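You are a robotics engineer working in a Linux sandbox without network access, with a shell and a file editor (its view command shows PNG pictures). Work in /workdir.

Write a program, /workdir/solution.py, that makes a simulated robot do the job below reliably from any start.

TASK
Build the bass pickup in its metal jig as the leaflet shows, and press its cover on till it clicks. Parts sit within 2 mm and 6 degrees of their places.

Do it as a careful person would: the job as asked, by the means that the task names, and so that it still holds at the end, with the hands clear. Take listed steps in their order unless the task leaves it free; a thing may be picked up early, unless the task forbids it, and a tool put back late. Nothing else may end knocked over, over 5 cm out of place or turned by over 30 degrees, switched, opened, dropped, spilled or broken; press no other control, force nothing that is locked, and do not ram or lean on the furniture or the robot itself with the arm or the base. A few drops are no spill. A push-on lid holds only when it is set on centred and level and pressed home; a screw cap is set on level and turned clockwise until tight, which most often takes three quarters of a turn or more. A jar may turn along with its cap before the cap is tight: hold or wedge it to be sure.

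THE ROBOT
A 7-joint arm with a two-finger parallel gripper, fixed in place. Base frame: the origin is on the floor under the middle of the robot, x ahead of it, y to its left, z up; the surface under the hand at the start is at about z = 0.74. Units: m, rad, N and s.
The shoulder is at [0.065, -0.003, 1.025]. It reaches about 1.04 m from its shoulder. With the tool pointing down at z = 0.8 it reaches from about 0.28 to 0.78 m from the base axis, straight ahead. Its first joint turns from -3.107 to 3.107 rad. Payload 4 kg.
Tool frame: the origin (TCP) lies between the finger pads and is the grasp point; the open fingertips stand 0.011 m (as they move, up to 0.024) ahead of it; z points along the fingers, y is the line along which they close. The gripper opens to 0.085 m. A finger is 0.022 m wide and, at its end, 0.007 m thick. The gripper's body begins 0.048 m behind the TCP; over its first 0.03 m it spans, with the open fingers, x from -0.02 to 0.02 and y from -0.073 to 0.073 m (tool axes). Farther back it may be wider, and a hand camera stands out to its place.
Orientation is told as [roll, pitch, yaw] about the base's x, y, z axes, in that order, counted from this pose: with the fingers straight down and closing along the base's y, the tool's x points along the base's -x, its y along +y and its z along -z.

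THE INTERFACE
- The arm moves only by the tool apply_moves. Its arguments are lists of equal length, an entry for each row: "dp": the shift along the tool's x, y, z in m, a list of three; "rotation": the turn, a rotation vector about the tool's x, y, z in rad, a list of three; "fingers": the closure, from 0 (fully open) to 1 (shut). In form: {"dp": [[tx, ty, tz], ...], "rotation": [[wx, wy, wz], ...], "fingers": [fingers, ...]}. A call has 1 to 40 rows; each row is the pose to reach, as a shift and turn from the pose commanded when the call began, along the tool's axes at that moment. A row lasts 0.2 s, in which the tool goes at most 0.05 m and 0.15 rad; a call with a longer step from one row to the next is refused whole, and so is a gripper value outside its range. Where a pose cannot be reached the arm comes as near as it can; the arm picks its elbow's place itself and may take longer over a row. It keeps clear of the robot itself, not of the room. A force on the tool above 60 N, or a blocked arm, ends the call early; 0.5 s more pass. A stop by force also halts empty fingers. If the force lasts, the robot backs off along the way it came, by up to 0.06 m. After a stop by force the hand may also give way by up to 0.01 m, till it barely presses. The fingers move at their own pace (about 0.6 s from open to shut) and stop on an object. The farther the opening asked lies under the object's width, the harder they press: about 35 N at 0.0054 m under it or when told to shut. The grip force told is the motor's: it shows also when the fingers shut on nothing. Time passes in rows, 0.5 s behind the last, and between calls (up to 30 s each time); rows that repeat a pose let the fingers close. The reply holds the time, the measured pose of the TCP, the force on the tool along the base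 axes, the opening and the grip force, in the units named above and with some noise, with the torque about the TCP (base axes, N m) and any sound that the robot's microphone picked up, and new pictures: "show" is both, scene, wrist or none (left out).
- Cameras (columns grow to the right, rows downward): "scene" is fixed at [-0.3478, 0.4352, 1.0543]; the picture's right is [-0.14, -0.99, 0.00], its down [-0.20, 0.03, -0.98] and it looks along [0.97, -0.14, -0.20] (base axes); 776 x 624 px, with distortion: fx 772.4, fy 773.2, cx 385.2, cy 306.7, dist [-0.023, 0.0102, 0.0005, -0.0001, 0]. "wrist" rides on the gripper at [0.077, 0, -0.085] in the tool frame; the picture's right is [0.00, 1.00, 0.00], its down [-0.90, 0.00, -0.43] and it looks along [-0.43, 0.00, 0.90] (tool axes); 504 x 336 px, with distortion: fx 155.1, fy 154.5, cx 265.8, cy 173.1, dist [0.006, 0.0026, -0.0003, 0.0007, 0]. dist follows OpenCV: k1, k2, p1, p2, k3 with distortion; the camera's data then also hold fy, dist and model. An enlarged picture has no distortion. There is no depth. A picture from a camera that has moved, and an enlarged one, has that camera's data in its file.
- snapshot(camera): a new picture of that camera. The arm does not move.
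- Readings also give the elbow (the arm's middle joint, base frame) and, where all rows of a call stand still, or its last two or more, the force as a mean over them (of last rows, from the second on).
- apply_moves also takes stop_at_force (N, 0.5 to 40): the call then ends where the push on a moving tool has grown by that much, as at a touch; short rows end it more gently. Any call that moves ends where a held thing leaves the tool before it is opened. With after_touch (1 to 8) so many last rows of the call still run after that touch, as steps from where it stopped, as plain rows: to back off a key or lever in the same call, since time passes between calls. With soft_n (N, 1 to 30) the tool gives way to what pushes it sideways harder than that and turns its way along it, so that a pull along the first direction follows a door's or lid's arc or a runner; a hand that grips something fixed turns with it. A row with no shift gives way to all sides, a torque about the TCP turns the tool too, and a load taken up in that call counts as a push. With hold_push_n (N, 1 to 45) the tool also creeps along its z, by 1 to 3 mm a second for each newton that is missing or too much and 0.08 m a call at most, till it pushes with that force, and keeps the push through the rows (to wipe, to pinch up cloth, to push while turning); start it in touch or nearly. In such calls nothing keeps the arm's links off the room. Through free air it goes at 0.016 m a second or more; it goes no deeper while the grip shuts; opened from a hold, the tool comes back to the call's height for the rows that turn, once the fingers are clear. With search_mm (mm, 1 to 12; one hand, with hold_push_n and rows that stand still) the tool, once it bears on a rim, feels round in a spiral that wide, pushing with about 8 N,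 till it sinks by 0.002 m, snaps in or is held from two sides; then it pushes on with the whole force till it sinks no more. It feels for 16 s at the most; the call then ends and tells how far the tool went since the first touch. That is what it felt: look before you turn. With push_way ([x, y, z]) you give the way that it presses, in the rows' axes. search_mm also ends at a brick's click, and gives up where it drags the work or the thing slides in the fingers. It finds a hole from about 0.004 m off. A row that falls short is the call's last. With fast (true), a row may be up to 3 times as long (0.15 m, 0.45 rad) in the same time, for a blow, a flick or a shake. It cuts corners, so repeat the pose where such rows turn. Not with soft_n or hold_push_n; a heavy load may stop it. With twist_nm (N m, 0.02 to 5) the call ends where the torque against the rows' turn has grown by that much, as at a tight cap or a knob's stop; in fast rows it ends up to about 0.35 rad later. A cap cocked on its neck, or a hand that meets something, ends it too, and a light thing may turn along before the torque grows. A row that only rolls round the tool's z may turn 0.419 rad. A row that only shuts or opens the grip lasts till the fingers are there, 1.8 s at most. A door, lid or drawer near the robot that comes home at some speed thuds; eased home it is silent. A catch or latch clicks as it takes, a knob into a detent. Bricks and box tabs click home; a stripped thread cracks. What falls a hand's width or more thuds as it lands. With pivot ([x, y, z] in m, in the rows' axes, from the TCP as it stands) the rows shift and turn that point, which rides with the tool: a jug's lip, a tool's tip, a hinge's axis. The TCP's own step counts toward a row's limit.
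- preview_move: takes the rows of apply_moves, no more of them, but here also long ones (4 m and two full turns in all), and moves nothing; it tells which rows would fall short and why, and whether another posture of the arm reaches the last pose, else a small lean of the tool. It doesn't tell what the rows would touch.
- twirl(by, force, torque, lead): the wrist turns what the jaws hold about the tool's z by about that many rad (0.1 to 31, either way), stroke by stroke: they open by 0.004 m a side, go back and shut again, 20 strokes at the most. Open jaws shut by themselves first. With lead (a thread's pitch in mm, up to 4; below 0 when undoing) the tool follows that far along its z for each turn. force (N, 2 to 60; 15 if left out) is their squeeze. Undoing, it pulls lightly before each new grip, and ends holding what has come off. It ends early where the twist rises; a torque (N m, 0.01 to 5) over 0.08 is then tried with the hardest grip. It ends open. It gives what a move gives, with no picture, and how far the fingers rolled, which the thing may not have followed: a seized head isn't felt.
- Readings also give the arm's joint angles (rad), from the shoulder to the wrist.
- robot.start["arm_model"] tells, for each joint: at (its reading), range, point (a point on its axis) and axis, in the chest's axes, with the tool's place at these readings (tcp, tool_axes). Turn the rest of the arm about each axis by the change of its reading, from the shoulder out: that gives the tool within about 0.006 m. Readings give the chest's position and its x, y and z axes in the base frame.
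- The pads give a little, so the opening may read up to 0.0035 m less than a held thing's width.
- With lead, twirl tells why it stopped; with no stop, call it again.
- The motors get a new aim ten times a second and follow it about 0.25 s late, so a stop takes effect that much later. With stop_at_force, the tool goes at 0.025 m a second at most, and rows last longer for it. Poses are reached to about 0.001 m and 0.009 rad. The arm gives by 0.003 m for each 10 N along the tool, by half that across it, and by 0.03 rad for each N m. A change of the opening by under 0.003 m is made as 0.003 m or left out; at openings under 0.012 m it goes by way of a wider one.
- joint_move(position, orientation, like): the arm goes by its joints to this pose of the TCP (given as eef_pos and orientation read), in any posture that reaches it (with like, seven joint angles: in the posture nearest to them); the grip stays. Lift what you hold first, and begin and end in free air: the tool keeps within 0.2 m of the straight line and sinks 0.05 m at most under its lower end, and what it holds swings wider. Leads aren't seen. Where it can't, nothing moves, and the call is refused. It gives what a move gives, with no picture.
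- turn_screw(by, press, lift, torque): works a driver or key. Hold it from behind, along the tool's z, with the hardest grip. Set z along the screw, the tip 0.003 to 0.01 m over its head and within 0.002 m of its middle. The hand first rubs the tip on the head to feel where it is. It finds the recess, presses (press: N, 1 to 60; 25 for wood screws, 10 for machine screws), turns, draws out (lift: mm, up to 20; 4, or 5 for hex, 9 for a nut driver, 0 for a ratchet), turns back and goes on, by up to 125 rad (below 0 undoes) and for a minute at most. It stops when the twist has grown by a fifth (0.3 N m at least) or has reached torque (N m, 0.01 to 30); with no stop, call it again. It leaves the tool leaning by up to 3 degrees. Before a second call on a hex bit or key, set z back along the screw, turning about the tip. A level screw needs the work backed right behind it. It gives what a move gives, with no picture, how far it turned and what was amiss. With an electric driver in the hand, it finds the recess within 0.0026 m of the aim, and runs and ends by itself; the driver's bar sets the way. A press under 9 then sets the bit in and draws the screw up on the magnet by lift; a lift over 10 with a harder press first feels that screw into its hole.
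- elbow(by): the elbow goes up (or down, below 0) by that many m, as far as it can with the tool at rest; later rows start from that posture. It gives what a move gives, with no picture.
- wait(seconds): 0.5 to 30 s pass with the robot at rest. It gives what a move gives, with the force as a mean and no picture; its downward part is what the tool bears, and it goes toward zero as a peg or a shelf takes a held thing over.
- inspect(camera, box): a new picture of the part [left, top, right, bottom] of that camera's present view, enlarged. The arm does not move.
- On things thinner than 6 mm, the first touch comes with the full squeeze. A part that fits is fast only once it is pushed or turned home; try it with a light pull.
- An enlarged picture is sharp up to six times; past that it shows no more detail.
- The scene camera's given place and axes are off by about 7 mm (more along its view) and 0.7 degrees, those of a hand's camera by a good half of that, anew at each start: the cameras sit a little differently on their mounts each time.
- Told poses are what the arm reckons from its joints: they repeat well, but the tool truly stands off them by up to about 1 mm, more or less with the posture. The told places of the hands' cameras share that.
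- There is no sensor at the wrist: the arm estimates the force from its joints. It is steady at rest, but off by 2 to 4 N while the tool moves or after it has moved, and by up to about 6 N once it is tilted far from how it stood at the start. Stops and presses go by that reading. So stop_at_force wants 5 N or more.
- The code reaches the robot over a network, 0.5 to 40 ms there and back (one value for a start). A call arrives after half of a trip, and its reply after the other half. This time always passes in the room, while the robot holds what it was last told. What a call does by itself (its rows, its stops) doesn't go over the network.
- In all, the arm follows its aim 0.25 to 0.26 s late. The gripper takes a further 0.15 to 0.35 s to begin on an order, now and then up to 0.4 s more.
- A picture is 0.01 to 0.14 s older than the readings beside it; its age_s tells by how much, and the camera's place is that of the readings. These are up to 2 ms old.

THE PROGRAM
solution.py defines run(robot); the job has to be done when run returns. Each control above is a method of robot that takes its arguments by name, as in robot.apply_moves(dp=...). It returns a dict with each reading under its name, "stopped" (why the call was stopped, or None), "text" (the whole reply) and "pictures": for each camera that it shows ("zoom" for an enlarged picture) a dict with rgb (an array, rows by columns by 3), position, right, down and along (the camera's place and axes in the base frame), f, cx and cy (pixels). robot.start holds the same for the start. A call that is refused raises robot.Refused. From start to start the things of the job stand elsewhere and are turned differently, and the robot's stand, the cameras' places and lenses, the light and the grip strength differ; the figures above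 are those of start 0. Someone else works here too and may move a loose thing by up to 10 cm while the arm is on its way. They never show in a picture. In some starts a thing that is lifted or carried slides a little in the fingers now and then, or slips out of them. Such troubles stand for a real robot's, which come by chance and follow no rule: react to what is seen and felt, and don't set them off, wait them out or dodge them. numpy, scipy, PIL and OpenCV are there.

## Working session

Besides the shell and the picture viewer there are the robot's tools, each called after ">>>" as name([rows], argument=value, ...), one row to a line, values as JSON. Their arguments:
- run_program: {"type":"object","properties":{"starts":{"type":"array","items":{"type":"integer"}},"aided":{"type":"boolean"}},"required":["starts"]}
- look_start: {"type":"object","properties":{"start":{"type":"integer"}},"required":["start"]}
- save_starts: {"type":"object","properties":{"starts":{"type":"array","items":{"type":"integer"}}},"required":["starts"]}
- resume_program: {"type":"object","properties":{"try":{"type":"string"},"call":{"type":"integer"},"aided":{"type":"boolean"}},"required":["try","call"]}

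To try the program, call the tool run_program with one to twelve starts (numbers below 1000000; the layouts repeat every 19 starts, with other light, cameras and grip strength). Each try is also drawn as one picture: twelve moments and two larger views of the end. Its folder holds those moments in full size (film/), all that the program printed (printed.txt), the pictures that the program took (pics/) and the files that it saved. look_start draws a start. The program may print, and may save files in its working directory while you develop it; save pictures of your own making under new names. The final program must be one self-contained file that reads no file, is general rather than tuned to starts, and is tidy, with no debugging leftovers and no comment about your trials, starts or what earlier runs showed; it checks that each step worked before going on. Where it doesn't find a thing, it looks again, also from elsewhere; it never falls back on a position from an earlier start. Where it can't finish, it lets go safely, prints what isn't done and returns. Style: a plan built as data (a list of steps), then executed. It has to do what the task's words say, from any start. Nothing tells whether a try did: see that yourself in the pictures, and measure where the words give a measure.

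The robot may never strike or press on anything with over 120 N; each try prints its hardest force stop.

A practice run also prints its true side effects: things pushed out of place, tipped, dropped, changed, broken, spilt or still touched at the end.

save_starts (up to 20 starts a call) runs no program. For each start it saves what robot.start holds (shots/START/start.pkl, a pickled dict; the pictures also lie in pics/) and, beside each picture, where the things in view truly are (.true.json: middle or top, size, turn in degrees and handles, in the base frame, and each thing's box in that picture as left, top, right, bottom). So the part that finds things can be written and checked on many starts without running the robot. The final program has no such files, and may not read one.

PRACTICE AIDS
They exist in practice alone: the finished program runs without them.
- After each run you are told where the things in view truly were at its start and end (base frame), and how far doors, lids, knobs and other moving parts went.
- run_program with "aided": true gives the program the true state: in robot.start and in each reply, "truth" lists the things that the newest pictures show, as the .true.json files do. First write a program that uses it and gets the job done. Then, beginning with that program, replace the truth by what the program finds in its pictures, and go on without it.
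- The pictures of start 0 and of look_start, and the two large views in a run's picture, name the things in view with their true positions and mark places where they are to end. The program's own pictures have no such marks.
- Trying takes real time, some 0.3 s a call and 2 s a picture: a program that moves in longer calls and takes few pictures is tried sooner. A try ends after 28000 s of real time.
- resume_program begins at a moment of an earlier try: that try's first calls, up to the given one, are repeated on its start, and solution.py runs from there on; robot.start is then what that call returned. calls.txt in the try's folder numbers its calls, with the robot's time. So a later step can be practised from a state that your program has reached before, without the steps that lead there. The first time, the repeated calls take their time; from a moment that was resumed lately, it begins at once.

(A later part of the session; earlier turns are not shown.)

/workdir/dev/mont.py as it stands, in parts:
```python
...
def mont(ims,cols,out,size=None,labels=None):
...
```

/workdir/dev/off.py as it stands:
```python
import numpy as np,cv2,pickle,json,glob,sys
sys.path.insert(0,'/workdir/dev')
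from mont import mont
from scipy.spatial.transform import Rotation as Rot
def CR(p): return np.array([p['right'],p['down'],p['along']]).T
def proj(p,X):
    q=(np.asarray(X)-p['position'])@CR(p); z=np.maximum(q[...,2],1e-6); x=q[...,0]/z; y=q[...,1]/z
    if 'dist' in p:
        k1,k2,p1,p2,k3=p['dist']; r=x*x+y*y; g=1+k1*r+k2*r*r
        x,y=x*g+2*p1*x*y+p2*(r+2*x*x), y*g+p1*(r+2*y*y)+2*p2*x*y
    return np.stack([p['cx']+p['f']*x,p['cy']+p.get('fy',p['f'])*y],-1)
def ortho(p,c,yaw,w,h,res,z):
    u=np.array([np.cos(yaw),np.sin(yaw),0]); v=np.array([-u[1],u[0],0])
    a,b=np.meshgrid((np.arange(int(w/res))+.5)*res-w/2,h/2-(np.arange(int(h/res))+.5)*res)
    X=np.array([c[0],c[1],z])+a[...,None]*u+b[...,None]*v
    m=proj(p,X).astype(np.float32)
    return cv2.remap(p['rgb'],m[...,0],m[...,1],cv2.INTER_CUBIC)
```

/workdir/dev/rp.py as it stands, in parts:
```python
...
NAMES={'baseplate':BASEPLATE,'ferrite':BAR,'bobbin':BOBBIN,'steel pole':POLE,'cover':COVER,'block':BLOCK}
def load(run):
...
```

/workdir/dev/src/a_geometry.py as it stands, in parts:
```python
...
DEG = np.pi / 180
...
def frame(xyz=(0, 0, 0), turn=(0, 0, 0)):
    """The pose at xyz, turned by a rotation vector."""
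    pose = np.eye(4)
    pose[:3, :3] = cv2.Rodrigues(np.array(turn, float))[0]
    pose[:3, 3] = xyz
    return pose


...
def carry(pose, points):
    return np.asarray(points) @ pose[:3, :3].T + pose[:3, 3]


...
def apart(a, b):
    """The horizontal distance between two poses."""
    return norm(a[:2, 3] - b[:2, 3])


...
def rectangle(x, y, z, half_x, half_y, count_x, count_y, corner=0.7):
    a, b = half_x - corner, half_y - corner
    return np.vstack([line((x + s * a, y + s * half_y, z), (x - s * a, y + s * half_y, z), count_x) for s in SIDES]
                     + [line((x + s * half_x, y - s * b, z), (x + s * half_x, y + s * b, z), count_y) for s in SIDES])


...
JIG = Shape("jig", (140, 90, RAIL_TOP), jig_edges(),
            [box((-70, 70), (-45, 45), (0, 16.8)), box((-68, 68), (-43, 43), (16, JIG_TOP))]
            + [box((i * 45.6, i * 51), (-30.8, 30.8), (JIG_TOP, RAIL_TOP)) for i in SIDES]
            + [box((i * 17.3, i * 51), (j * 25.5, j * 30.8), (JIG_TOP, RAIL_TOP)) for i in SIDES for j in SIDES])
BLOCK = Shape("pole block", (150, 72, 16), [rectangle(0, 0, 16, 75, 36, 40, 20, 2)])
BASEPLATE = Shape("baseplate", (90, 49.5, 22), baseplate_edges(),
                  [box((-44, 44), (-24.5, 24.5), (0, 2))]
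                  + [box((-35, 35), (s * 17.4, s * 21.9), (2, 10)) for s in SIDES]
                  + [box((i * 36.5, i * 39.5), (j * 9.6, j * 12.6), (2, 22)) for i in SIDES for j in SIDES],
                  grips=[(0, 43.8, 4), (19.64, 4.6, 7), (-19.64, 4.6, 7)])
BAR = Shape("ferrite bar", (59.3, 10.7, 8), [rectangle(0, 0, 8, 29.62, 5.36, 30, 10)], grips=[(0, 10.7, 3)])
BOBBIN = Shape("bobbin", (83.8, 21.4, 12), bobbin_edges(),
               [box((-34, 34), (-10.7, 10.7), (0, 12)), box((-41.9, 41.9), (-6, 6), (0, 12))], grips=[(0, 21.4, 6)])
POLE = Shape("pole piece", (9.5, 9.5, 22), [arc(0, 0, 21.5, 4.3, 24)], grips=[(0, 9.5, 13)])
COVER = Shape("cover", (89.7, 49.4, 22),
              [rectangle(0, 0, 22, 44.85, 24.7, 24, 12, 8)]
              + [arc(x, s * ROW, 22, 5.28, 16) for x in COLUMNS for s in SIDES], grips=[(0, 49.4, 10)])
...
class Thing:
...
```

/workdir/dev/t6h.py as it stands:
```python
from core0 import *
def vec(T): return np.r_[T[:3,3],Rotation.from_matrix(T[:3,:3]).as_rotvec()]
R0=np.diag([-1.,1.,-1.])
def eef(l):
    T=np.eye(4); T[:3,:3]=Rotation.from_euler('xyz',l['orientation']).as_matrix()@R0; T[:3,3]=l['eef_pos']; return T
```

```bash
cd /workdir && cat dev/src/d_calib.py dev/src/e_scene.py dev/x4.py
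```

```text
# ---------------------------------------------------------------- calibration

MOUNT_LEEWAY = slack(4, 4, 9, 0.7, 0.7, 0.7)
READING_LEEWAY = slack(0.25, 0.25, 0.25, 0.05, 0.05, 0.05)


def calibrate(arm, jig, pictures):
    """Finds the camera's true place on the hand, and the jig's, from several views of the jig."""
    views = []
    for picture in pictures:
        guess = best_guess(picture, JIG.edges, shifted(jig.pose, 16 * MM, 2 * MM, 20 * MM), MM)
        pose, quality = fit([picture], JIG.edges, guess, slack(2, 2, 3, 1, 1, 2), COARSE[1:])
        if quality > 0.35:
            views.append((picture, JIG.edges[picture.shows(carry(pose, JIG.edges[:, :3]))], inv(picture.camera) @ pose))
    if len(views) < 4:
        raise Trouble("the jig is not clear enough in the pictures")

    def unpack(x):
        mount, pose = arm.mount @ to_pose(x[:6]), jig.pose @ frame(x[6:9], (0, 0, x[9]))
        strays = x[10:].reshape(-1, 6)
        return mount, pose, [inv(view[0].tool @ to_pose(stray) @ mount) @ pose for view, stray in zip(views, strays)]

    leeway = np.r_[MOUNT_LEEWAY, np.ones(4), np.tile(READING_LEEWAY, len(views))]
    found, seen_from = np.zeros(len(leeway)), [view[2] for view in views]
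    for scale, tolerance in ((0.3 * MM, 20 * MM), (0.4 * MM, 0.4 * MM), (0.25 * MM, 0.25 * MM), (0.2 * MM, 0.2 * MM)):
        matches = [picture.match(pose, edges, scale) for (picture, edges, _), pose in zip(views, seen_from)]

        def residuals(x):
            errors, weights = zip(*(picture.misfit(pose, edges, matched, tolerance) for (picture, edges, _), pose, matched
                                    in zip(views, unpack(found + x)[2], matches)))
            return (np.r_[np.concatenate(errors) / EDGE_NOISE, (found + x) / leeway],
                    np.r_[np.concatenate(weights), np.ones(len(leeway))])

        found = found + least_squares(residuals, len(leeway), 3)
        seen_from = unpack(found)[2]
    print('strays',np.round(found[10:].reshape(-1,6)*1e3,2).tolist(), 'mount',np.round(found[:6]*1e3,2))  #DBG
    arm.mount, jig.pose, _ = unpack(found)


# ---------------------------------------------------------------- the mat and the space over it

TABLE_ABOUT = 0.74
OVER_EVERYTHING = 0.31
CELL = 0.01


class Mat:
    """The green work mat. Its frame lies in the middle of its front edge, y pointing away from the robot."""

    def __init__(self, overviews, z):
        tints = np.concatenate([picture.tint[picture.tint > 0.12] for picture in overviews])
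        if len(tints) < 1500:
            raise Trouble("the work mat is not in view")
        self.least_tint, self.z = np.median(tints) - 0.15, z
        spots = np.vstack([p.on_plane(np.argwhere(self.largest_piece(p))[::3, ::-1], z) for p in overviews])
        self.middle = spots.mean(0)
        angle = cv2.minAreaRect(spots[:, :2].astype(np.float32))[2] * DEG
        away = np.arctan2(self.middle[1], self.middle[0]) - np.pi / 2
        turn = spin(away + wrap(4 * (angle - away)) / 4)
        low, high = np.percentile(carry(inv(turn), spots), [0.05, 99.95], axis=0)
        self.pose = turn @ frame(((low[0] + high[0]) / 2, low[1], z))
        self.half_width, self.depth = (high[0] - low[0]) / 2, high[1] - low[1]

    def green(self, picture):
        return picture.tint > self.least_tint

    def largest_piece(self, picture):
        pieces, _ = ndimage.label(ndimage.binary_opening(self.green(picture), iterations=2))
        return pieces == np.bincount(pieces[pieces > 0], minlength=2).argmax()

    def margin(self, points):
        """How far points lie inside the mat's edges."""
        x, y, _ = np.moveaxis(carry(inv(self.pose), points), -1, 0)
        return np.minimum(self.half_width - abs(x), np.minimum(y, self.depth - y))

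    def at(self, x, y, height=0.0):
        return self.pose @ frame((x, y, height))


class Room:
    """The space that the hand may use: wherever the camera has seen through to the mat, and straight
    above the open mat, clear of whatever stands beside or behind it."""

    def __init__(self, mat, overviews, things):
        self.corner = mat.at(-mat.half_width - 0.1, -0.3)
        ticks = [np.arange(0, span, CELL) for span in (2 * mat.half_width + 0.2, mat.depth + 0.4, 0.42)]
        cells = carry(self.corner, np.stack(np.meshgrid(*ticks, indexing="ij"), -1))
        seen = np.zeros(cells.shape[:3], bool)
        for picture in overviews:
            covered = mat.largest_piece(picture) | picture.silhouettes(things, 3 * MM)
            seen |= picture.sample(ndimage.binary_fill_holes(ndimage.binary_closing(covered, disc(4))), cells)
        x, y, _ = np.moveaxis(carry(inv(mat.pose), cells[:, :, 0]), -1, 0)
        abreast = abs(x) < mat.half_width
        open_mat = np.logical_and.accumulate(seen[:, :, 0] | (abreast & (y < 0.025)), axis=1)
        free = seen | ndimage.binary_erosion(open_mat, np.ones((11, 1)))[:, :, None]
        free |= (abreast & (y < mat.depth))[:, :, None] & (ticks[2] > OVER_EVERYTHING - 0.04)
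        self.distance = (ndimage.distance_transform_edt(free) - ndimage.distance_transform_edt(~free)) * CELL

    def clearance(self, points):
        cells = carry(inv(self.corner), points).T / CELL
        return ndimage.map_coordinates(self.distance, cells, order=1, mode="nearest").min() - CELL / 2


# ---------------------------------------------------------------- finding things

SEARCH_CELL = 1.25 * MM


def outline_matches(picture, shape, z, where, count):
    """The likeliest level poses of a shape with its foot at z and its middle within a mask of the picture."""
    top = z + shape.outline[0, 2]
    spots = picture.on_plane(np.argwhere(where)[:, ::-1], top)
    if not len(spots):
        return []
    reach = norm(shape.outline[:, :2], axis=1).max() + 4 * SEARCH_CELL
    low, high = spots.min(0) - reach, spots.max(0) + reach
    x, y = np.meshgrid(np.arange(low[0], high[0], SEARCH_CELL), np.arange(low[1], high[1], SEARCH_CELL))
    grid = np.stack([x, y, 0 * x + top], -1)
    blur = max(0.1, 0.4 * SEARCH_CELL / picture.pixel_size(frame(spots.mean(0))))
    flat = cv2.remap(cv2.GaussianBlur(picture.tones, (0, 0), blur), picture.project(grid).astype(np.float32), None,
                     cv2.INTER_LINEAR, borderMode=cv2.BORDER_REPLICATE)
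    gx, gy = slopes(flat)
    field = ((gy - 1j * gx) ** 2).sum(2)                # edge directions, doubled so that signs drop out
    field = ndimage.gaussian_filter(field / (abs(field) + 0.25 ** 2), 0.7).ravel()
    inside = picture.sample(where, grid)
    inside &= (grid[..., :2] > low[:2] + reach - MM).all(2) & (grid[..., :2] < high[:2] - reach + MM).all(2)
    cells = np.flatnonzero(inside)
    if not len(cells):
        return []
    outline = shape.outline[::len(shape.outline) // 48 + 1]
    yaws = np.arange(0, np.pi, 2 * SEARCH_CELL / reach) if shape is not POLE else [0.0]
    scores = []
    for yaw in yaws:
        steps = np.rint(carry(spin(yaw), outline[:, :3])[:, :2] / SEARCH_CELL).astype(int) @ [1, x.shape[1]]
        ways = ((outline[:, 3] + 1j * outline[:, 4]) * np.exp(1j * yaw)) ** 2
        scores.append((field[cells[:, None] + steps] @ ways.conj().astype(field.dtype)).real / len(outline))
    score, best_yaw, places = np.max(scores, 0), np.argmax(scores, 0), grid.reshape(-1, 3)[cells]
    poses = []
    while len(poses) < count and score.max() > 0.2:
        i = score.argmax()
        poses.append(frame((*places[i, :2], z), (0, 0, yaws[best_yaw[i]])))
        score[norm(places - places[i], axis=1) < 8 * MM] = 0
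    return poses


def mat_shares(picture, mat, thing):
    """How much of the mat shows just inside a thing's outline, and just outside it."""
    outline = thing.shape.outline
    outward = np.cross(outline[:, 3:], [0, 0, 1.0])
    shares = []
    for offset in (-2 * MM, 4 * MM):
        points = carry(thing.pose, outline[:, :3] + offset * outward)
        shares.append(picture.sample(mat.green(picture), points[picture.shows(points)]).sum()
                      / max(1, picture.shows(points).sum()))
    return shares


def in_view(picture, thing):
    return picture.shows(carry(thing.pose, thing.shape.outline[:, :3])).mean()


def pole_fit(picture, guess, leeway, blockers=()):
    """Fits an upright pole, turned to face the camera as its close-up drawing does."""
    away = guess[:2, 3] - picture.camera[:2, 3]
    guess = frame(guess[:3, 3], (0, 0, np.arctan2(away[1], away[0])))
    edges = POLE_CLOSE_UP if picture.pixel_size(guess) < 0.35 * MM else POLE.edges
    guess = best_guess(picture, edges, shifted(guess, 1.5 * leeway[0], leeway[0] / 2), 0.3 * MM, blockers)
    return fit([picture], edges, guess, leeway, blockers=blockers)


def confirm(picture, mat, shape, guess, height_doubt=0.5):
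    """The thing that stands on the mat near a guessed pose, if the picture bears it out."""
    if shape is POLE:
        pose, quality = pole_fit(picture, guess, slack(1, 1, 0, 0, 0, 0))
    else:
        guess = best_guess(picture, shape.edges, shifted(guess, 3 * MM, 1.5 * MM), 0.8 * MM)
        pose, quality = fit([picture], shape.edges, guess, slack(2, 2, height_doubt, 0, 0, 3), COARSE[1:])
    thing = Thing(shape, pose)
    inside, outside = mat_shares(picture, mat, thing)
    TRACE.append((shape.name, pose, quality, inside, outside, in_view(picture, thing)))  #DBG
    if quality > LEAST_QUALITY.get(shape, 0.5) and inside < 0.25 and outside > 0.3 and in_view(picture, thing) > 0.7:
        return thing
    return None


LEAST_QUALITY = {JIG: 0.35, BASEPLATE: 0.4, BAR: 0.6, POLE: 0.55}
TRACE = []  #DBG


def unexplained(picture, mat, things):
    """The pixels over the mat that show neither the mat, the hand nor one of the things."""
    odd = ~mat.green(picture) & ~picture.silhouettes(things, 1.5 * MM)
    spots = picture.on_plane(np.argwhere(odd)[:, ::-1], mat.z + 0.015)
    odd[odd] = (mat.margin(spots) > -0.012) & picture.shows(spots)
    return odd


def detect(picture, mat, shapes, known):
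    """The things of these shapes that a picture shows on the mat, apart from the known ones."""
    found = []
    odd = unexplained(picture, mat, known)
    pixel = picture.pixel_size(frame(picture.on_plane(picture.size[None] / 2, mat.z)[0]))
    from_mat = ndimage.distance_transform_edt(~ndimage.binary_opening(mat.green(picture), iterations=2)) * pixel
    for shape in shapes:
        where = odd & (from_mat > (shape.size[1] / 4 if shape is not BOBBIN else 0)) & (from_mat < shape.size[1] + 0.01)
        for guess in outline_matches(picture, shape, mat.z, where, 12 if shape is POLE else 4):
            if picture.sample(odd, carry(guess, shape.outline[:, :3] * [0.8, 0.8, 1])).mean() > 0.5:
                thing = confirm(picture, mat, shape, guess)
                if thing:
                    found.append(thing)
                    odd &= ~picture.silhouettes([thing], 1.5 * MM)
    return found


# ---- experiment: survey data
import pickle
def within_reach(tool):
    x, y, _ = tool[:3, 3] - SHOULDER
    axis = np.array([y, -x, 0]) / np.hypot(x, y)
    for lean in np.arange(0, 46, 2) * DEG:
        leaning = frame(tool[:3, 3], lean * axis) @ frame(-tool[:3, 3]) @ tool
        if norm(wrist_centre(leaning) - SHOULDER) < REACH - 0.004:
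            return leaning
    return leaning
def run(robot):
    arm=Arm(robot); LOG=[]; m0=arm.mount.copy()
    def look(pts=None,tag=''):
        p=arm.look(pts); LOG.append(dict(tag=tag,tool=p.tool,opening=p.opening,f=p.f,cx=p.centre[0]+.5,cy=p.centre[1]+.5)); return p
    try:
        high=arm.pose.copy(); high[2,3]=TABLE_ABOUT+OVER_EVERYTHING; arm.move(high)
        over=[look(None,'over')]
        for k in range(2):
            mat=Mat(over,TABLE_ABOUT); p=frame((*mat.middle[:2],high[2,3]))
            t=within_reach(p@spin(np.arctan2(p[1,3],p[0,3])-np.pi)@frame((.06,0,0))@FINGERS_DOWN)
            if apart(t,arm.pose)>.05 or k==0: arm.move(t); over.append(look(None,'over'))
        mat=Mat(over,TABLE_ABOUT); w=mat.half_width; tiles=[]
        print(np.round(to_vector(mat.pose),3),round(w,3),round(mat.depth,3))
        for x,y,yaw in ((0,0,-90),(.07-w,.19,0),(0,.25,-90),(w-.125,.19,-180)):
            t=within_reach(mat.at(x,y,OVER_EVERYTHING)@spin(yaw*DEG)@FINGERS_DOWN); arm.move(t); print(round(slant(t)/DEG),round(apart(t,arm.pose),4),arm.stopped,end='; ')
            over.append(look(None,'over'))
            under=frame((*(arm.pose@arm.mount)[:2,3],mat.z),(0,0,heading(mat.pose)+yaw*DEG))
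            for k in (-1,0,1):
                c=under@frame((.04,k*.2,0))
                if mat.margin(c[:3,3])>-.06: tiles.append(look(carry(c,[[-.13,0,0],[.13,0,0],[0,.19,0],[0,-.19,0]]),'tile'))
        mat=Mat(over,TABLE_ABOUT)
        T=robot.start['truth']; blk=[t for t in T if 'block' in t['name']]
        jig=None
        for p in tiles:
            for dz in (0,.012,-.012):
                for g in outline_matches(p,JIG,mat.z+dz,unexplained(p,mat,[])&(ndimage.distance_transform_edt(~mat.green(p))>25),2):
                    t=confirm(p,mat,JIG,g,8)
                    if t and in_view(p,t)>.95: jig=t
                if jig: break
            if jig: break
        jig.pose=frame((*jig.pose[:2,3],mat.z),(0,0,heading(mat.pose)+wrap(2*(heading(jig.pose)-heading(mat.pose)))/2))
        room=Room(mat,over,[jig]); pics=[]; H=skin(hand_boxes(.085),.012)
        for yaw,lx,ly in ((-180,0,0),(-180,0,20),(-180,20,0),(-90,20,0),(-90,0,0),(0,20,0),(0,0,-20),(0,0,0)):
            t=jig.pose@rise(.02)@frame(turn=(lx*DEG,ly*DEG,0))@spin(yaw*DEG)@frame((.025,0,.09))@FINGERS_DOWN
            c=room.clearance(carry(t,H)); print(reachable(t),round(c,3),end='; ')
            if c>.01 and reachable(t):
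                if not pics: u=t.copy(); u[2,3]=1.0; arm.move(within_reach(u))
                arm.move(t); pics.append(look(jig.corners(.01),'jig'))
        calibrate(arm,jig,pics); print(np.round(to_vector(jig.pose),4))
    finally:
        r=robot.snapshot(camera='scene')
        pickle.dump(dict(log=LOG,m0=m0,mount=arm.mount,jig=jig.pose if jig else None,truth=robot.start['truth']+r['truth']),open('log.pkl','wb'))
```

```bash
cd /workdir && cat dev/x1.py dev/x3.py dev/rp.py dev/u3.py dev/u5.py dev/mont.py; ls runs/013_start8 runs/013_start8/pics | head -60
```

```text
# ---- experiment
import pickle
np.set_printoptions(precision=2,suppress=True,linewidth=200)
NPIC=[0]
def draw(p,items,name):
    im=cv2.resize(p.rgb[...,::-1],None,fx=1.5,fy=1.5,interpolation=cv2.INTER_CUBIC)
    for edges,pose,bl in items:
        e=edges[p.shows(carry(pose,edges[:,:3]),bl)]
        if len(e)<2: continue
        for u,a in zip(p.project(carry(pose,e[:,:3])),p.agreement(pose,e)):
            cv2.circle(im,tuple(np.round((u*1.5+.25)*16).astype(int)),14,(0,255,0) if a>.5 else (255,0,255),-1,cv2.LINE_AA,4)
    NPIC[0]+=1; cv2.imwrite(f'd{NPIC[0]:03d}_{name}.png',im)
def sv(T):
    v=to_vector(T); return np.r_[v[:3]/MM,v[3:]/DEG]
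def run(robot):
    arm=Arm(robot); T=robot.start['truth']; T=T['things'] if isinstance(T,dict) else T
    def things(n,S): return [Thing(S,frame((*t['centre'][:2],.74),(0,0,t['yaw']*DEG))) for t in T if n in t['name']]
    blk=things('block',BLOCK)[0]; jig=Thing(JIG,frame(blk.pose[:3,3],(0,0,-45*DEG))@frame((-.156,.06,0)))
    arm.move(rise(.03)@arm.pose)
    pics=[]
    for yaw,px,py,h in ((0,0,0,.09),(-90,0,0,.09),(-180,0,0,.09),(-180,-20,0,.08),(-180,0,20,.08),(0,0,20,.08),(0,20,0,.08),(0,0,0,.05)):
        t=jig.pose@rise(.02)@frame(turn=(py*DEG,0,0))@spin(yaw*DEG)@frame(turn=(0,px*DEG,0))@frame((.02,0,h))@FINGERS_DOWN
        print(reachable(t),end=' '); arm.move(t); pics.append(arm.look(carry(jig.pose,corners(JIG.bounds))))
    calibrate(arm,jig,pics); print('jig',sv(jig.pose))
    for p in pics[::3]: draw(p,[(JIG.edges,jig.pose,())],'jig')
    z0=jig.pose[2,3]
    seated=[]
    def assembly():
        E=[JIG.edges]
        for s in seated:
            r=inv(jig.pose)@s.pose; E.append(np.c_[carry(r,s.shape.edges[:,:3]),s.shape.edges[:,3:]@r[:3,:3].T])
        return np.vstack(E)
    def pick(t,hold):
        S=t.shape; op=S.grip+.012
        def tool(): return min((t.pose@rise(hold+tip_reach(S.grip))@spin(a)@FINGERS_DOWN for a in (np.arange(12)*30*DEG if S is POLE else (0,np.pi))),key=lambda g:abs(posture(g)[5]-neutral_yaw(g)-1.0))
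        g=tool(); arm.closure=1-op/FULL_OPENING
        up=arm.pose.copy(); up[2,3]=.88; g2=g.copy(); g2[2,3]=.88
        arm.move(up,g2,rise(.04)@g)
        p=arm.look(carry(t.pose,corners(S.bounds*[[1.2,1.3,1]])))
        pose,q=fit([p],S.edges,best_guess(p,S.edges,shifted(t.pose,3*MM,MM),.5*MM),slack(2,2,2 if S is not POLE else 0,.2,.2,2 if S is not POLE else 0),COARSE[1:])
        print('==',S.name,'seen',sv(inv(t.pose)@pose),round(q,2),'reach',reachable(g)); draw(p,[(S.edges,pose,())],'table')
        t.pose=frame((*pose[:2,3],.74),(0,0,heading(pose))); g=tool()
        arm.move(rise(.025)@g); arm.move(g,stride=.01); print('at',sv(inv(g)@arm.pose),arm.force)
        arm.set_opening(0); print('w',arm.opening,arm.force)
        grip=inv(arm.pose)@t.pose; grip[1,3]=0
        up=arm.pose.copy(); up[2,3]=.86; arm.move(up)
        return grip
    def insert(t,grip,goal,mouth,floor):
        S=t.shape
        for k in range(3):
            tool=min((goal@spin(a)@inv(grip) for a in (0,np.pi)),key=lambda g:abs(posture(g)[5]+45*DEG)) if S is not POLE else None
            if S is POLE:
                grip[:3,:3]=FINGERS_DOWN[:3,:3]; tool=goal@inv(grip)
            if k==0:
                up=tool.copy(); up[2,3]=.86; arm.move(up)
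            arm.move(rise(mouth+.003+(.004 if k==0 else 0))@tool,stride=.02)
            t.pose=arm.pose@grip
            p=arm.look(np.r_[carry(t.pose,corners(S.bounds)),carry(goal,corners(S.bounds)*[1.3,1.3,1]+[0,0,mouth if S is POLE else 0]),carry(t.pose,[[0,.03,0],[0,-.03,0]])])
            pose,q=fit([p],S.edges,t.pose,slack(1,1,.5,.5,1,.5) if S is not POLE else slack(1,1,0,0,0,0),COARSE[2:])
            E=assembly(); reg,q2=fit([p],E,jig.pose,slack(.5,.5,.2,0,0,.1),blockers=[t]+seated)
            print('held',sv(inv(t.pose)@pose),round(q,2),'reg',sv(inv(jig.pose)@reg),round(q2,2),'off',sv(inv(reg@inv(jig.pose)@goal)@pose))
            if k==1: draw(p,[(S.edges,pose,()),(E,reg,[t]+seated)],'hover')
            grip=inv(arm.pose)@pose; fix=reg@inv(jig.pose)
            if k==1: break
        tool=fix@tool
        tipz=(tool@rise(tip_reach(S.grip)))[2,3]-z0-JIG_TOP*MM; rel=max(0,floor-tipz)
        for h in (mouth+.001,mouth-.001,mouth-.003,rel):
            h=max(h,rel)
            arm.move(rise(h)@tool,stride=.0015,stop_at_force=10); print(' h',round(h/MM,1),(arm.pose[:3,3]-(rise(h)@tool)[:3,3])/MM,arm.force,arm.stopped,arm.opening)
            if arm.pose[2,3]-tool[2,3]-h>.0015:
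                r=robot.apply_moves(dp=[[0,0,0]]*3,rotation=[[0,0,0]]*3,fingers=[1]*3,hold_push_n=8,search_mm=3); arm.take_readings(r)
                print('search',r['text'][:400].replace('\n',' | '),(arm.pose[:3,3]-tool[:3,3])/MM)
                break
        if S is COVER:
            for h in (-.002,-.004,-.006,-.009):
                arm.move(rise(h)@tool,stride=.0015); print(' press',h,(arm.pose[:3,3]-tool[:3,3])/MM,arm.force,arm.clicks)
                if arm.clicks: break
            arm.move(tool)
        arm.set_opening(S.grip+.004); arm.move(rise(.03)@arm.pose,stride=.01)
        p=arm.look(carry(jig.pose,corners(box((-55,55),(-35,35),(18,42)))))
        t.pose=goal; reg,q2=fit([p],E,jig.pose,slack(.5,.5,.2,0,0,.1),blockers=[t]+seated)
        g2=reg@inv(jig.pose)@goal
        pose,q=fit([p],S.edges,g2,slack(1,1,2,2,2,1) if S is not POLE else slack(.2,.2,3,0,0,0),COARSE[1:])
        print('seated',sv(inv(g2)@pose),round(q,2),round(q2,2)); draw(p,[(S.edges,pose,()),(E,reg,[t]+seated)],'seated')
        t.pose=jig.pose@inv(reg)@pose; seated.append(t)
    base=things('baseplate',BASEPLATE)[0]
    insert(base,pick(base,.004),jig.pose@rise(JIG_TOP*MM),.005,0)
    B=frame((*base.pose[:2,3],z0+JIG_TOP*MM),(0,0,heading(base.pose)))
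    t=things('bar',BAR)[0]; insert(t,pick(t,.003),B@rise(.002),.004,.0064)
    for t,y,h,fl in zip(things('bobbin',BOBBIN),(1,-1),(.004,.007),(.0105,.0225)): insert(t,pick(t,h),B@frame((0,y*ROW*MM,.010)),.012,fl)
    for t,(y,x) in zip(things('steel pole',POLE),itertools.product(SIDES,COLUMNS)): insert(t,pick(t,.013),B@frame((x*MM,y*ROW*MM,.002)),.020,.0225)
    t=things('cover',COVER)[0]; insert(t,pick(t,.009),B@rise(.002),.022,0)
    arm.move(rise(.1)@arm.pose)

# ---- experiment
np.set_printoptions(precision=2,suppress=True,linewidth=200)
def sv(T):
    v=to_vector(T); return np.r_[v[:3]/MM,v[3:]/DEG]
def run(robot):
    s=dict(robot.start); s['pictures']=robot.snapshot(camera='wrist')['pictures']; robot.start=s
    arm=Arm(robot); arm.closure=1; arm.mount=arm.mount@to_pose(np.array([1.57,2.1,15.57,2.78,-4.12,8.73])*1e-3)
    J=frame((.43328,.40522,.73945),(0,0,-45.47*DEG))
    grip=[inv(arm.pose)@J@rise(.020+.019)]
    def see(held=True,guess=None):
        p=arm.look(carry(J,corners(box((-62,62),(-35,35),(18,42)))))
        g=arm.pose@grip[0] if held else guess
        pose,q=fit([p],COVER.edges,g,slack(2,2,2,2,2,2),COARSE[1:])
        reg,q2=fit([p],JIG.edges,J,slack(.5,.5,.2,0,0,.1),blockers=[Thing(COVER,pose)])
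        print('   cover in jig',sv(inv(reg@rise(.018))@pose),round(q,2),round(q2,2))
        if held: grip[0]=inv(arm.pose)@pose
        return pose,reg
    def say(tag):
        print(tag,sv(inv(J)@arm.pose)[:3],'F',J[:3,:3].T@arm.force,arm.opening,arm.heard,arm.stopped)
    arm.closure=1-.056/.085
    pose,reg=see(False,J@rise(.0224))
    arm.set_opening(0)
    tool=J@rise(.018+.0044+.022+tip_reach(0))@FINGERS_DOWN
    arm.move(rise(.003)@tool,stride=.005)
    f0=arm.force.copy(); off=np.zeros(3)
    for h in range(0,-30,-2):
        d=(arm.force-f0)*[1,1,0]; off+=d*.3*MM*(norm(d)>1.5)
        arm.move(frame(off+[0,0,h*MM])@tool,stride=.001,in_touch=True); say(h)
        if arm.heard or arm.force[2]>38: break
    print(off)
    arm.move(rise(.001)@arm.pose,stride=.004,in_touch=True); say('relax')
    arm.move(rise(.03)@arm.pose,stride=.01); arm.set_opening(.06); say('up'); see(False,pose)
import json,glob,pickle,sys,time
sys.path[:0]=['/workdir','/workdir/dev']
from solution import *
from mont import mont
np.set_printoptions(precision=2,suppress=True,linewidth=200)
def sv(T):
    v=to_vector(T); return np.r_[v[:3]/MM,v[3:]/DEG]
class FakeArm: pass
def shot(f):
    d=json.load(open(f[:-4]+'.json')); d['rgb']=cv2.imread(f)[...,::-1].copy(); return d
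def overlay(p,items,k=1.5):
    im=cv2.resize(p.rgb[...,::-1],None,fx=k,fy=k,interpolation=cv2.INTER_CUBIC)
    for edges,pose,bl in items:
        e=edges[p.shows(carry(pose,edges[:,:3]),bl)]
        if len(e)<2: continue
        for u,a in zip(p.project(carry(pose,e[:,:3])),p.agreement(pose,e)):
            cv2.circle(im,tuple(np.round((u*k+(k-1)/2)*16).astype(int)),14,(0,255,0) if a>.5 else (255,0,255),-1,cv2.LINE_AA,4)
    return im
NAMES={'baseplate':BASEPLATE,'ferrite':BAR,'bobbin':BOBBIN,'steel pole':POLE,'cover':COVER,'block':BLOCK}
def load(run):
    D=pickle.load(open(f'runs/{run}/log.pkl','rb')); a=FakeArm(); a.mount=D['mount']; P=[]
    for l,f in zip(D['log'],sorted(glob.glob(f'runs/{run}/pics/*_zoom.png'))):
        a.pose,a.opening=l['tool'],l['opening']; p=Picture({**l,'rgb':cv2.imread(f)[...,::-1].copy()},a); p.tag=l['tag']; P.append(p)
    T=[]
    for t in D.get('truth',[]):
        for n,S in NAMES.items():
            if n in t['name']:
                th=Thing(S,frame((*t['centre'][:2],.74),(0,0,(t['yaw']+90*(S is BLOCK))*DEG)))
                if not any(o.shape is S and apart(o.pose,th.pose)<.004 for o in T): T.append(th)
    return D,P,T
from rp import *
import solution
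for run in sys.argv[1:]:
    D,P,T=load(run); jig=Thing(JIG,D['jig']); over=[p for p in P if p.tag=='over']; mat=Mat(over,jig.pose[2,3]); hits={id(t):[] for t in T}; ims=[]; t0=time.time()
    for p in P:
        if p.tag!='tile': continue
        TRACE.clear(); F=detect(p,mat,(BLOCK,COVER,BASEPLATE,BOBBIN,BAR,POLE),[jig])
        for n,pose,q,i,o,v in TRACE:
            m=[t for t in T if t.shape.name==n and apart(t.pose,pose)<.003]; acc=any(f.pose is pose for f in F)
            if m: hits[id(m[0])].append(f"{'+' if acc else '-'}{q:.2f}/{i:.1f}/{o:.1f}")
            elif acc or (q>.35 and i<.25 and o>.3 and v>.7): print('FALSE' if acc else 'near-false',n,pose[:2,3].round(3),np.round([q,i,o,v],2))
        ims.append(overlay(p,[(f.shape.edges,f.pose,()) for f in F],1))
    print(run,'time',round(time.time()-t0))
    for t in T: print('  ',t.shape.name,' '.join(hits[id(t)]))
    mont(ims,4,'v/a.png',(400,264))
from rp import *
D,P,T=load('013_start8'); b=[t for t in T if t.shape is BLOCK][0]
V=[p for p in P if in_view(p,b)>.5 and p.tag!='over']; print([(p.tag,round(in_view(p,b),2)) for p in V])
def model(d): return np.vstack([rectangle(0,0,16,d[0],d[1],40,20,2)]+[arc(i*d[2],j*d[3],16,d[4],16) for i in(-1.5,-.5,.5,1.5) for j in(-1,1)])
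best=max(((a,c) for a in np.arange(30,42,1.) for c in np.arange(12,22,1.)),key=lambda k:sum(p.agreement(b.pose,model([75,36,*k,5.2])[120:],MM).sum() for p in V)); print(best)
d=np.array([75,36,*best,5.2]); V=[(p,b.pose) for p in V]; n=5
for sig in (1.5,1,.6,.4,.3):
    ms=[p.shows(carry(T,model(d)[:,:3])) for p,T in V]
    ob=[p.match(inv(p.camera)@T,model(d)[m],sig*MM) for (p,T),m in zip(V,ms)]
    def res(x):
        E=model(d+x[:n]*1e3); R,W=zip(*[p.misfit(inv(p.camera)@T@to_pose(x[n+6*j:][:6]),E[m],o,sig*MM) for j,((p,T),o,m) in enumerate(zip(V,ob,ms))])
        return np.r_[np.concatenate(R)/1e-4,x[:n]/.01,x[n:]/np.tile(slack(2,2,.5,0,0,1),len(V))],np.r_[np.concatenate(W),np.ones(len(x))]
    x=least_squares(res,n+6*len(V)); d+=x[:n]*1e3; V=[(p,T@to_pose(x[n+6*j:][:6])) for j,(p,T) in enumerate(V)]
print(d)
import sys,cv2,glob,numpy as np
def mont(ims,cols,out,size=None,labels=None):
    if size is None: size=(ims[0].shape[1],ims[0].shape[0])
    o=[]
    for k,i in enumerate(ims):
        s=min(size[0]/i.shape[1],size[1]/i.shape[0]); j=cv2.resize(i,None,fx=s,fy=s,interpolation=cv2.INTER_AREA if s<1 else cv2.INTER_CUBIC)[:size[1],:size[0]]
        c=np.zeros((size[1],size[0],3),np.uint8); c[:j.shape[0],:j.shape[1]]=j
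        if labels: cv2.putText(c,str(labels[k]),(4,16),0,0.5,(0,255,255),1,cv2.LINE_AA)
        o.append(c)
    while len(o)%cols: o.append(o[0]*0)
    cv2.imwrite(out,np.vstack([np.hstack(o[r:r+cols]) for r in range(0,len(o),cols)]))
if __name__=='__main__':
    fs=sys.argv[4:]; w,h=map(int,sys.argv[3].split('x'))
    mont([cv2.imread(f) for f in fs],int(sys.argv[2]),sys.argv[1],(w,h),[f.split('/')[-1] for f in fs])
runs/013_start8:
calls.txt
film
film.png
log.pkl
pics
printed.txt
solution.py

runs/013_start8/pics:
000_scene.json
000_scene.png
000_wrist.json
000_wrist.png
002_zoom.json
002_zoom.png
005_zoom.json
005_zoom.png
007_zoom.json
007_zoom.png
009_zoom.json
009_zoom.png
010_zoom.json
010_zoom.png
011_zoom.json
011_zoom.png
012_zoom.json
012_zoom.png
015_zoom.json
015_zoom.png
016_zoom.json
016_zoom.png
017_zoom.json
017_zoom.png
018_zoom.json
018_zoom.png
020_zoom.json
020_zoom.png
021_zoom.json
021_zoom.png
022_zoom.json
022_zoom.png
023_zoom.json
023_zoom.png
026_zoom.json
026_zoom.png
027_zoom.json
027_zoom.png
028_zoom.json
028_zoom.png
029_zoom.json
029_zoom.png
033_zoom.json
033_zoom.png
035_zoom.json
035_zoom.png
037_zoom.json
037_zoom.png
040_zoom.json
040_zoom.png
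```

View /workdir/start0/pics/000_scene.png

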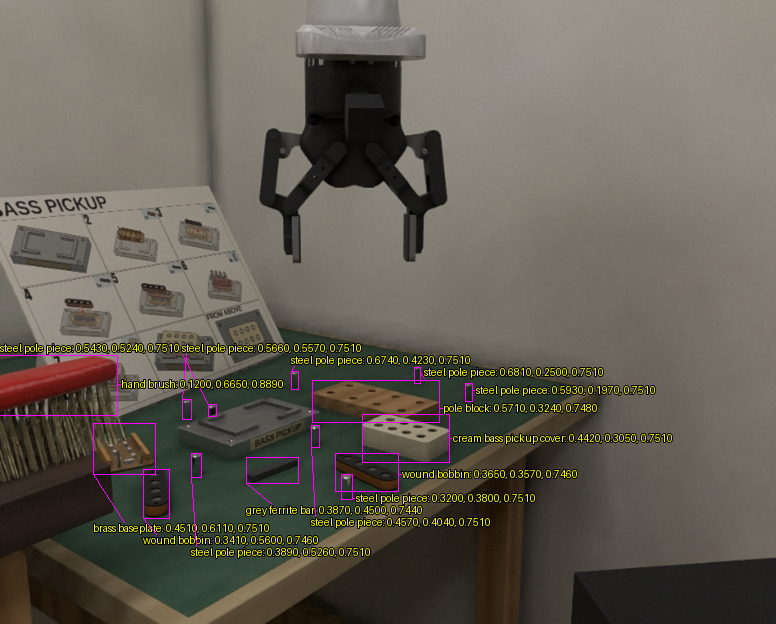

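```bash
cd /workdir && ls shots/0 shots/0/pics && python3 -c "
import json
d=json.load(open('shots/0/pics/000_scene.true.json'))
print(type(d)); print(json.dumps(d)[:1500])
"; cat dev/t10.py dev/t9.py; ls v
```

```text
shots/0:
pics
start.pkl

shots/0/pics:
000_scene.json
000_scene.png
000_scene.true.json
000_wrist.json
000_wrist.png
000_wrist.true.json
<class 'dict'>
{"time_s": 0.0, "things": [{"name": "brass baseplate", "centre": [0.451, 0.611, 0.751], "size": [0.09, 0.049, 0.022], "yaw": -157.0, "tilt": 0, "foot_top_z": [0.74, 0.762], "box": [93, 423, 155, 474]}, {"name": "grey ferrite bar", "centre": [0.387, 0.45, 0.744], "size": [0.06, 0.011, 0.008], "yaw": 131.0, "tilt": 0, "foot_top_z": [0.74, 0.748], "box": [246, 457, 298, 483]}, {"name": "wound bobbin", "centre": [0.365, 0.357, 0.746], "size": [0.084, 0.021, 0.012], "yaw": 36.0, "tilt": 0, "foot_top_z": [0.74, 0.752], "box": [335, 453, 398, 491]}, {"name": "wound bobbin", "centre": [0.341, 0.56, 0.746], "size": [0.084, 0.021, 0.012], "yaw": -169.0, "tilt": 0, "foot_top_z": [0.74, 0.752], "box": [143, 469, 169, 518]}, {"name": "steel pole piece", "centre": [0.32, 0.38, 0.751], "size": [0.01, 0.01, 0.022], "yaw": -56.0, "tilt": 0, "foot_top_z": [0.74, 0.762], "box": [341, 474, 352, 499]}, {"name": "steel pole piece", "centre": [0.674, 0.423, 0.751], "size": [0.01, 0.01, 0.022], "yaw": 147.0, "tilt": 0, "foot_top_z": [0.74, 0.762], "box": [291, 371, 298, 389]}, {"name": "steel pole piece", "centre": [0.566, 0.557, 0.751], "size": [0.01, 0.01, 0.022], "yaw": -130.0, "tilt": 0, "foot_top_z": [0.74, 0.762], "box": [182, 399, 191, 419]}, {"name": "steel pole piece", "centre": [0.543, 0.524, 0.751], "size": [0.01, 0.01, 0.022], "yaw": 120.0, "tilt": 0, "foot_top_z": [0.74, 0.762], "box": [208, 404, 216, 416]}, {"name":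 "steel pole piece", "centre": [0.457, 0.404, 0.751], "size": [0.01, 0.
from t5 import *
from t6h import *
np.set_printoptions(precision=2,suppress=True,linewidth=200,floatmode='fixed',sign=' ')
L=pickle.load(open(sorted(glob.glob('runs/*start4/log.pkl'))[-1],'rb'))
E=cover(dict(hx=44.85,hy=24.69,p=19,q=11.09,r=5.28)); W=frame((.53,.457,.74),(0,0,np.radians(155)))
for i,l in enumerate(L):
    p=Picture(l['pic'])
    if i==0: T,q=fit6(p,coarse(p,inv(p.told)@W,E,W),E); W=p.told@T; c0=p.told; e0=eef(l['last']); M=inv(e0)@c0
    T,q=fit6(p,inv(p.told)@W,E)
    # motion of the point under the cover as told by camera, by eef, and as seen
    X=inv(c0)@W@[0,0,.022,1]
    seen=(W@[0,0,.022,1])[:3]-(p.told@T@[0,0,.022,1])[:3]
    seen2=(W@[0,0,.022,1])[:3]-(eef(l['last'])@M@T@[0,0,.022,1])[:3]
    mv=(p.told@X-c0@X)[:3]
    print(np.array(l['cmd'],float),'true-cmd',(mv+seen)*1e3-l['cmd'],'true-camtold',seen*1e3,'true-eef',seen2*1e3)
from off import *
ims=[]
for s in [7]:
  L=pickle.load(open(f'runs/005_start{s}/log.pkl','rb')); B=np.array([t['centre'] for t in L[-1]['things'] if t['name']=='pole block'][0]); L={l['tag']:l for l in L}
  for z in (.74,.85,.92):
    for t in ('over0','over1'):
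        o=ortho(L[t]['pic'],B[:2]+np.array([-.707,.707])*0.2,-np.pi/4,1.1,0.6,0.0014,z)[...,::-1].copy()
        for k in range(-7,4):
            x=int((k*.1+.2+.55)/.0014); cv2.line(o,(x,0),(x,500),(255,255,0) if k in(0,-4) else (120,120,0),1)
        for k in range(-4,5):
            y=int((.3-k*.1)/.0014); cv2.line(o,(0,y),(800,y),(255,255,0) if k==0 else (120,120,0),1)
        ims.append(o)
mont(ims,2,'v/a.png')
a.png
b.png
sc0.png
sc1.png
sc2.png
sc3.png
wr.png
```

```bash
cd /workdir && cat > dev/lay.py <<'E'
from rp import *
def layout(s):
    T=[]; other=[]
    for f in glob.glob(f'shots/{s}/pics/*.true.json'):
        for t in json.load(open(f))['things']:
            for n,S in NAMES.items():
                if n in t['name']:
                    th=Thing(S,frame((*t['centre'][:2],t['foot_top_z'][0]),(0,0,(t['yaw']+90*(S is BLOCK))*DEG)))
                    if not any(o.shape is S and apart(o.pose,th.pose)<.004 for o in T): T.append(th)
                    break
            else: other.append(t)
    b=[t for t in T if t.shape is BLOCK][0]; U=frame(b.pose[:3,3],(0,0,-45*DEG))
    return T,Thing(JIG,U@frame((-.156,.06,0))),U,other
if __name__=='__main__':
    ims=[]
    for s in range(19):
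        T,jig,U,other=layout(s); im=np.full((260,400,3),60,np.uint8); k=520
        def px(P): q=carry(inv(U),P); return np.c_[(q[:,0]+.47)*k,(.3-q[:,1])*k]
        cv2.rectangle(im,(int(.035*k),int(.47*k)),(int(.728*k),0),(40,90,40),-1)
        for t in T+[jig]:
            cv2.fillConvexPoly(im,cv2.convexHull(np.rint(px(carry(t.pose,t.shape.outline[:,:3]))*16).astype(np.int32)),{BLOCK:(60,110,160),JIG:(150,150,150),POLE:(255,255,255),COVER:(180,230,240),BAR:(0,0,0),BOBBIN:(0,0,200),BASEPLATE:(0,200,220)}[t.shape],cv2.LINE_AA,4)
        for r in (.7,.75):
            a=np.linspace(0,2,60); cv2.polylines(im,[np.rint(px(np.c_[r*np.cos(a),r*np.sin(a),0*a+.74])).astype(np.int32)],False,(255,150,0))
        cv2.putText(im,f'{s} n={len(T)} p={sum(t.shape is POLE for t in T)}',(4,16),0,.5,(0,255,255)); ims.append(im)
    mont(ims,4,'v/a.png')
E
python3 dev/lay.py
```

```text
Traceback (most recent call last):
  File "/workdir/dev/lay.py", line 17, in <module>
    T,jig,U,other=layout(s); im=np.full((260,400,3),60,np.uint8); k=520
                  ~~~~~~^^^
  File "/workdir/dev/lay.py", line 12, in layout
    b=[t for t in T if t.shape is BLOCK][0]; U=frame(b.pose[:3,3],(0,0,-45*DEG))
      ~~~~~~~~~~~~~~~~~~~~~~~~~~~~~~~~~~^^^
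IndexError: list index out of range
```

View /workdir/v/a.png

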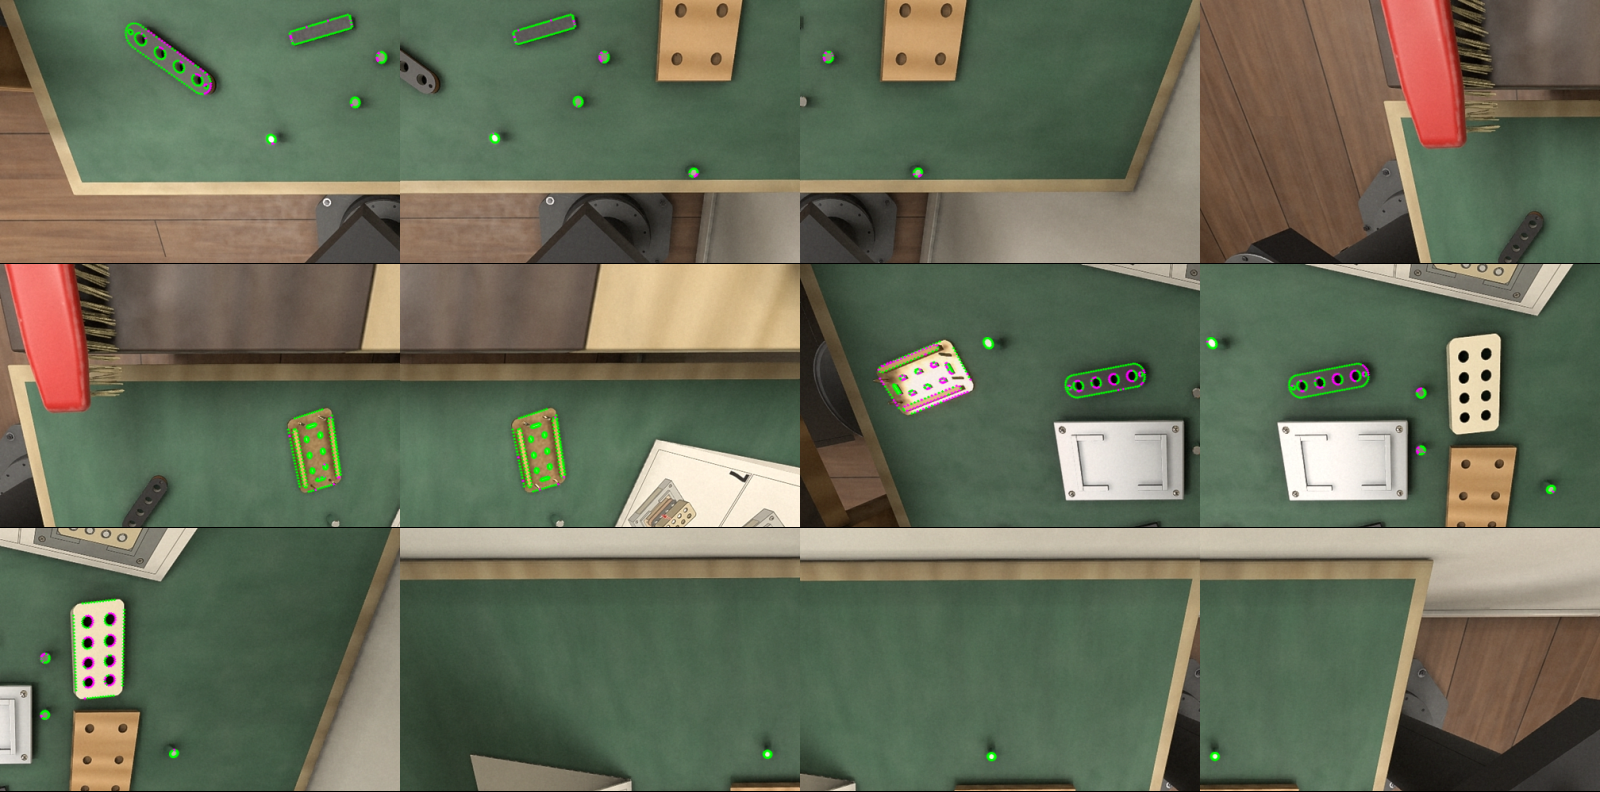

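```bash
cd /workdir && python3 - <<'E'
import json,glob
for s in range(19):
    T={}
    for f in glob.glob(f'shots/{s}/pics/*.true.json'):
        for t in json.load(open(f))['things']: T[(t['name'],tuple(t['centre']))]=t
    print(s,len(T),[ (k[1],t['yaw']) for k,t in T.items() if 'block' in k[0]], sorted(set(k[0] for k in T)-{'brass baseplate','grey ferrite bar','wound bobbin','steel pole piece','pole block','cream bass pickup cover'}))
E
grep -n "def ortho" -A12 dev/off.py; ls dev/*.pkl runs/005_start0
```

```text
0 15 [((0.571, 0.324, 0.748), -45.0)] ['hand brush']
1 14 [((0.642, 0.253, 0.748), -45.0)] []
2 14 [((0.536, 0.359, 0.748), -45.0)] []
3 14 [((0.571, 0.253, 0.748), -45.0)] []
4 15 [((0.501, 0.253, 0.748), -45.0)] ['hand brush']
5 14 [] ['hand brush']
6 16 [((0.501, 0.183, 0.748), -45.0)] ['bass pickup leaflet', 'hand brush']
7 14 [((0.536, 0.147, 0.748), -45.0)] ['hand brush']
8 13 [] ['hand brush', 'maple blank']
9 16 [((0.465, 0.359, 0.748), -45.0)] ['bass pickup leaflet', 'hand brush']
10 14 [((0.5, 0.395, 0.748), -45.0)] []
11 16 [((0.394, 0.289, 0.748), -45.0)] ['bass pickup leaflet', 'hand brush']
12 14 [((0.536, 0.289, 0.748), -45.0)] []
13 13 [((0.465, 0.359, 0.748), -45.0)] []
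14 15 [((0.43, 0.324, 0.748), -45.0)] ['bass pickup leaflet']
15 16 [] ['black test lead', 'hand brush', 'maple blank']
16 15 [((0.536, 0.359, 0.748), -45.0)] ['hand brush']
17 14 [] ['hand brush']
18 15 [((0.571, 0.324, 0.748), -45.0)] ['hand brush']
12:def ortho(p,c,yaw,w,h,res,z):
13-    u=np.array([np.cos(yaw),np.sin(yaw),0]); v=np.array([-u[1],u[0],0])
14-    a,b=np.meshgrid((np.arange(int(w/res))+.5)*res-w/2,h/2-(np.arange(int(h/res))+.5)*res)
15-    X=np.array([c[0],c[1],z])+a[...,None]*u+b[...,None]*v
16-    m=proj(p,X).astype(np.float32)
17-    return cv2.remap(p['rgb'],m[...,0],m[...,1],cv2.INTER_CUBIC)
dev/fits.pkl

runs/005_start0:
calls.txt
film
film.png
log.pkl
pics
printed.txt
solution.py
```

```bash
cd /workdir && python3 - <<'E'
import re
s=open('dev/lay.py').read()
s=s.replace("""    for f in glob.glob(f'shots/{s}/pics/*.true.json'):
        for t in json.load(open(f))['things']:
""","""    src=[json.load(open(f))['things'] for f in glob.glob(f'shots/{s}/pics/*.true.json')]
    for f in glob.glob(f'runs/005_start{s}/log.pkl'): src.append(pickle.load(open(f,'rb'))[-1]['things'])
    for f in glob.glob(f'runs/013_start{s}/log.pkl'): src.append(pickle.load(open(f,'rb'))['truth'])
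    for f in src:
        for t in f:
""").replace("t['foot_top_z'][0]",".74").replace("    b=[t for t in T if t.shape is BLOCK][0];","    if not any(t.shape is BLOCK for t in T): return None\n    b=[t for t in T if t.shape is BLOCK][0];").replace("        T,jig,U,other=layout(s); im","        if not layout(s): continue\n        T,jig,U,other=layout(s); im")
open('dev/lay.py','w').write(s)
E
python3 dev/lay.py
```

```text
(no output)
```

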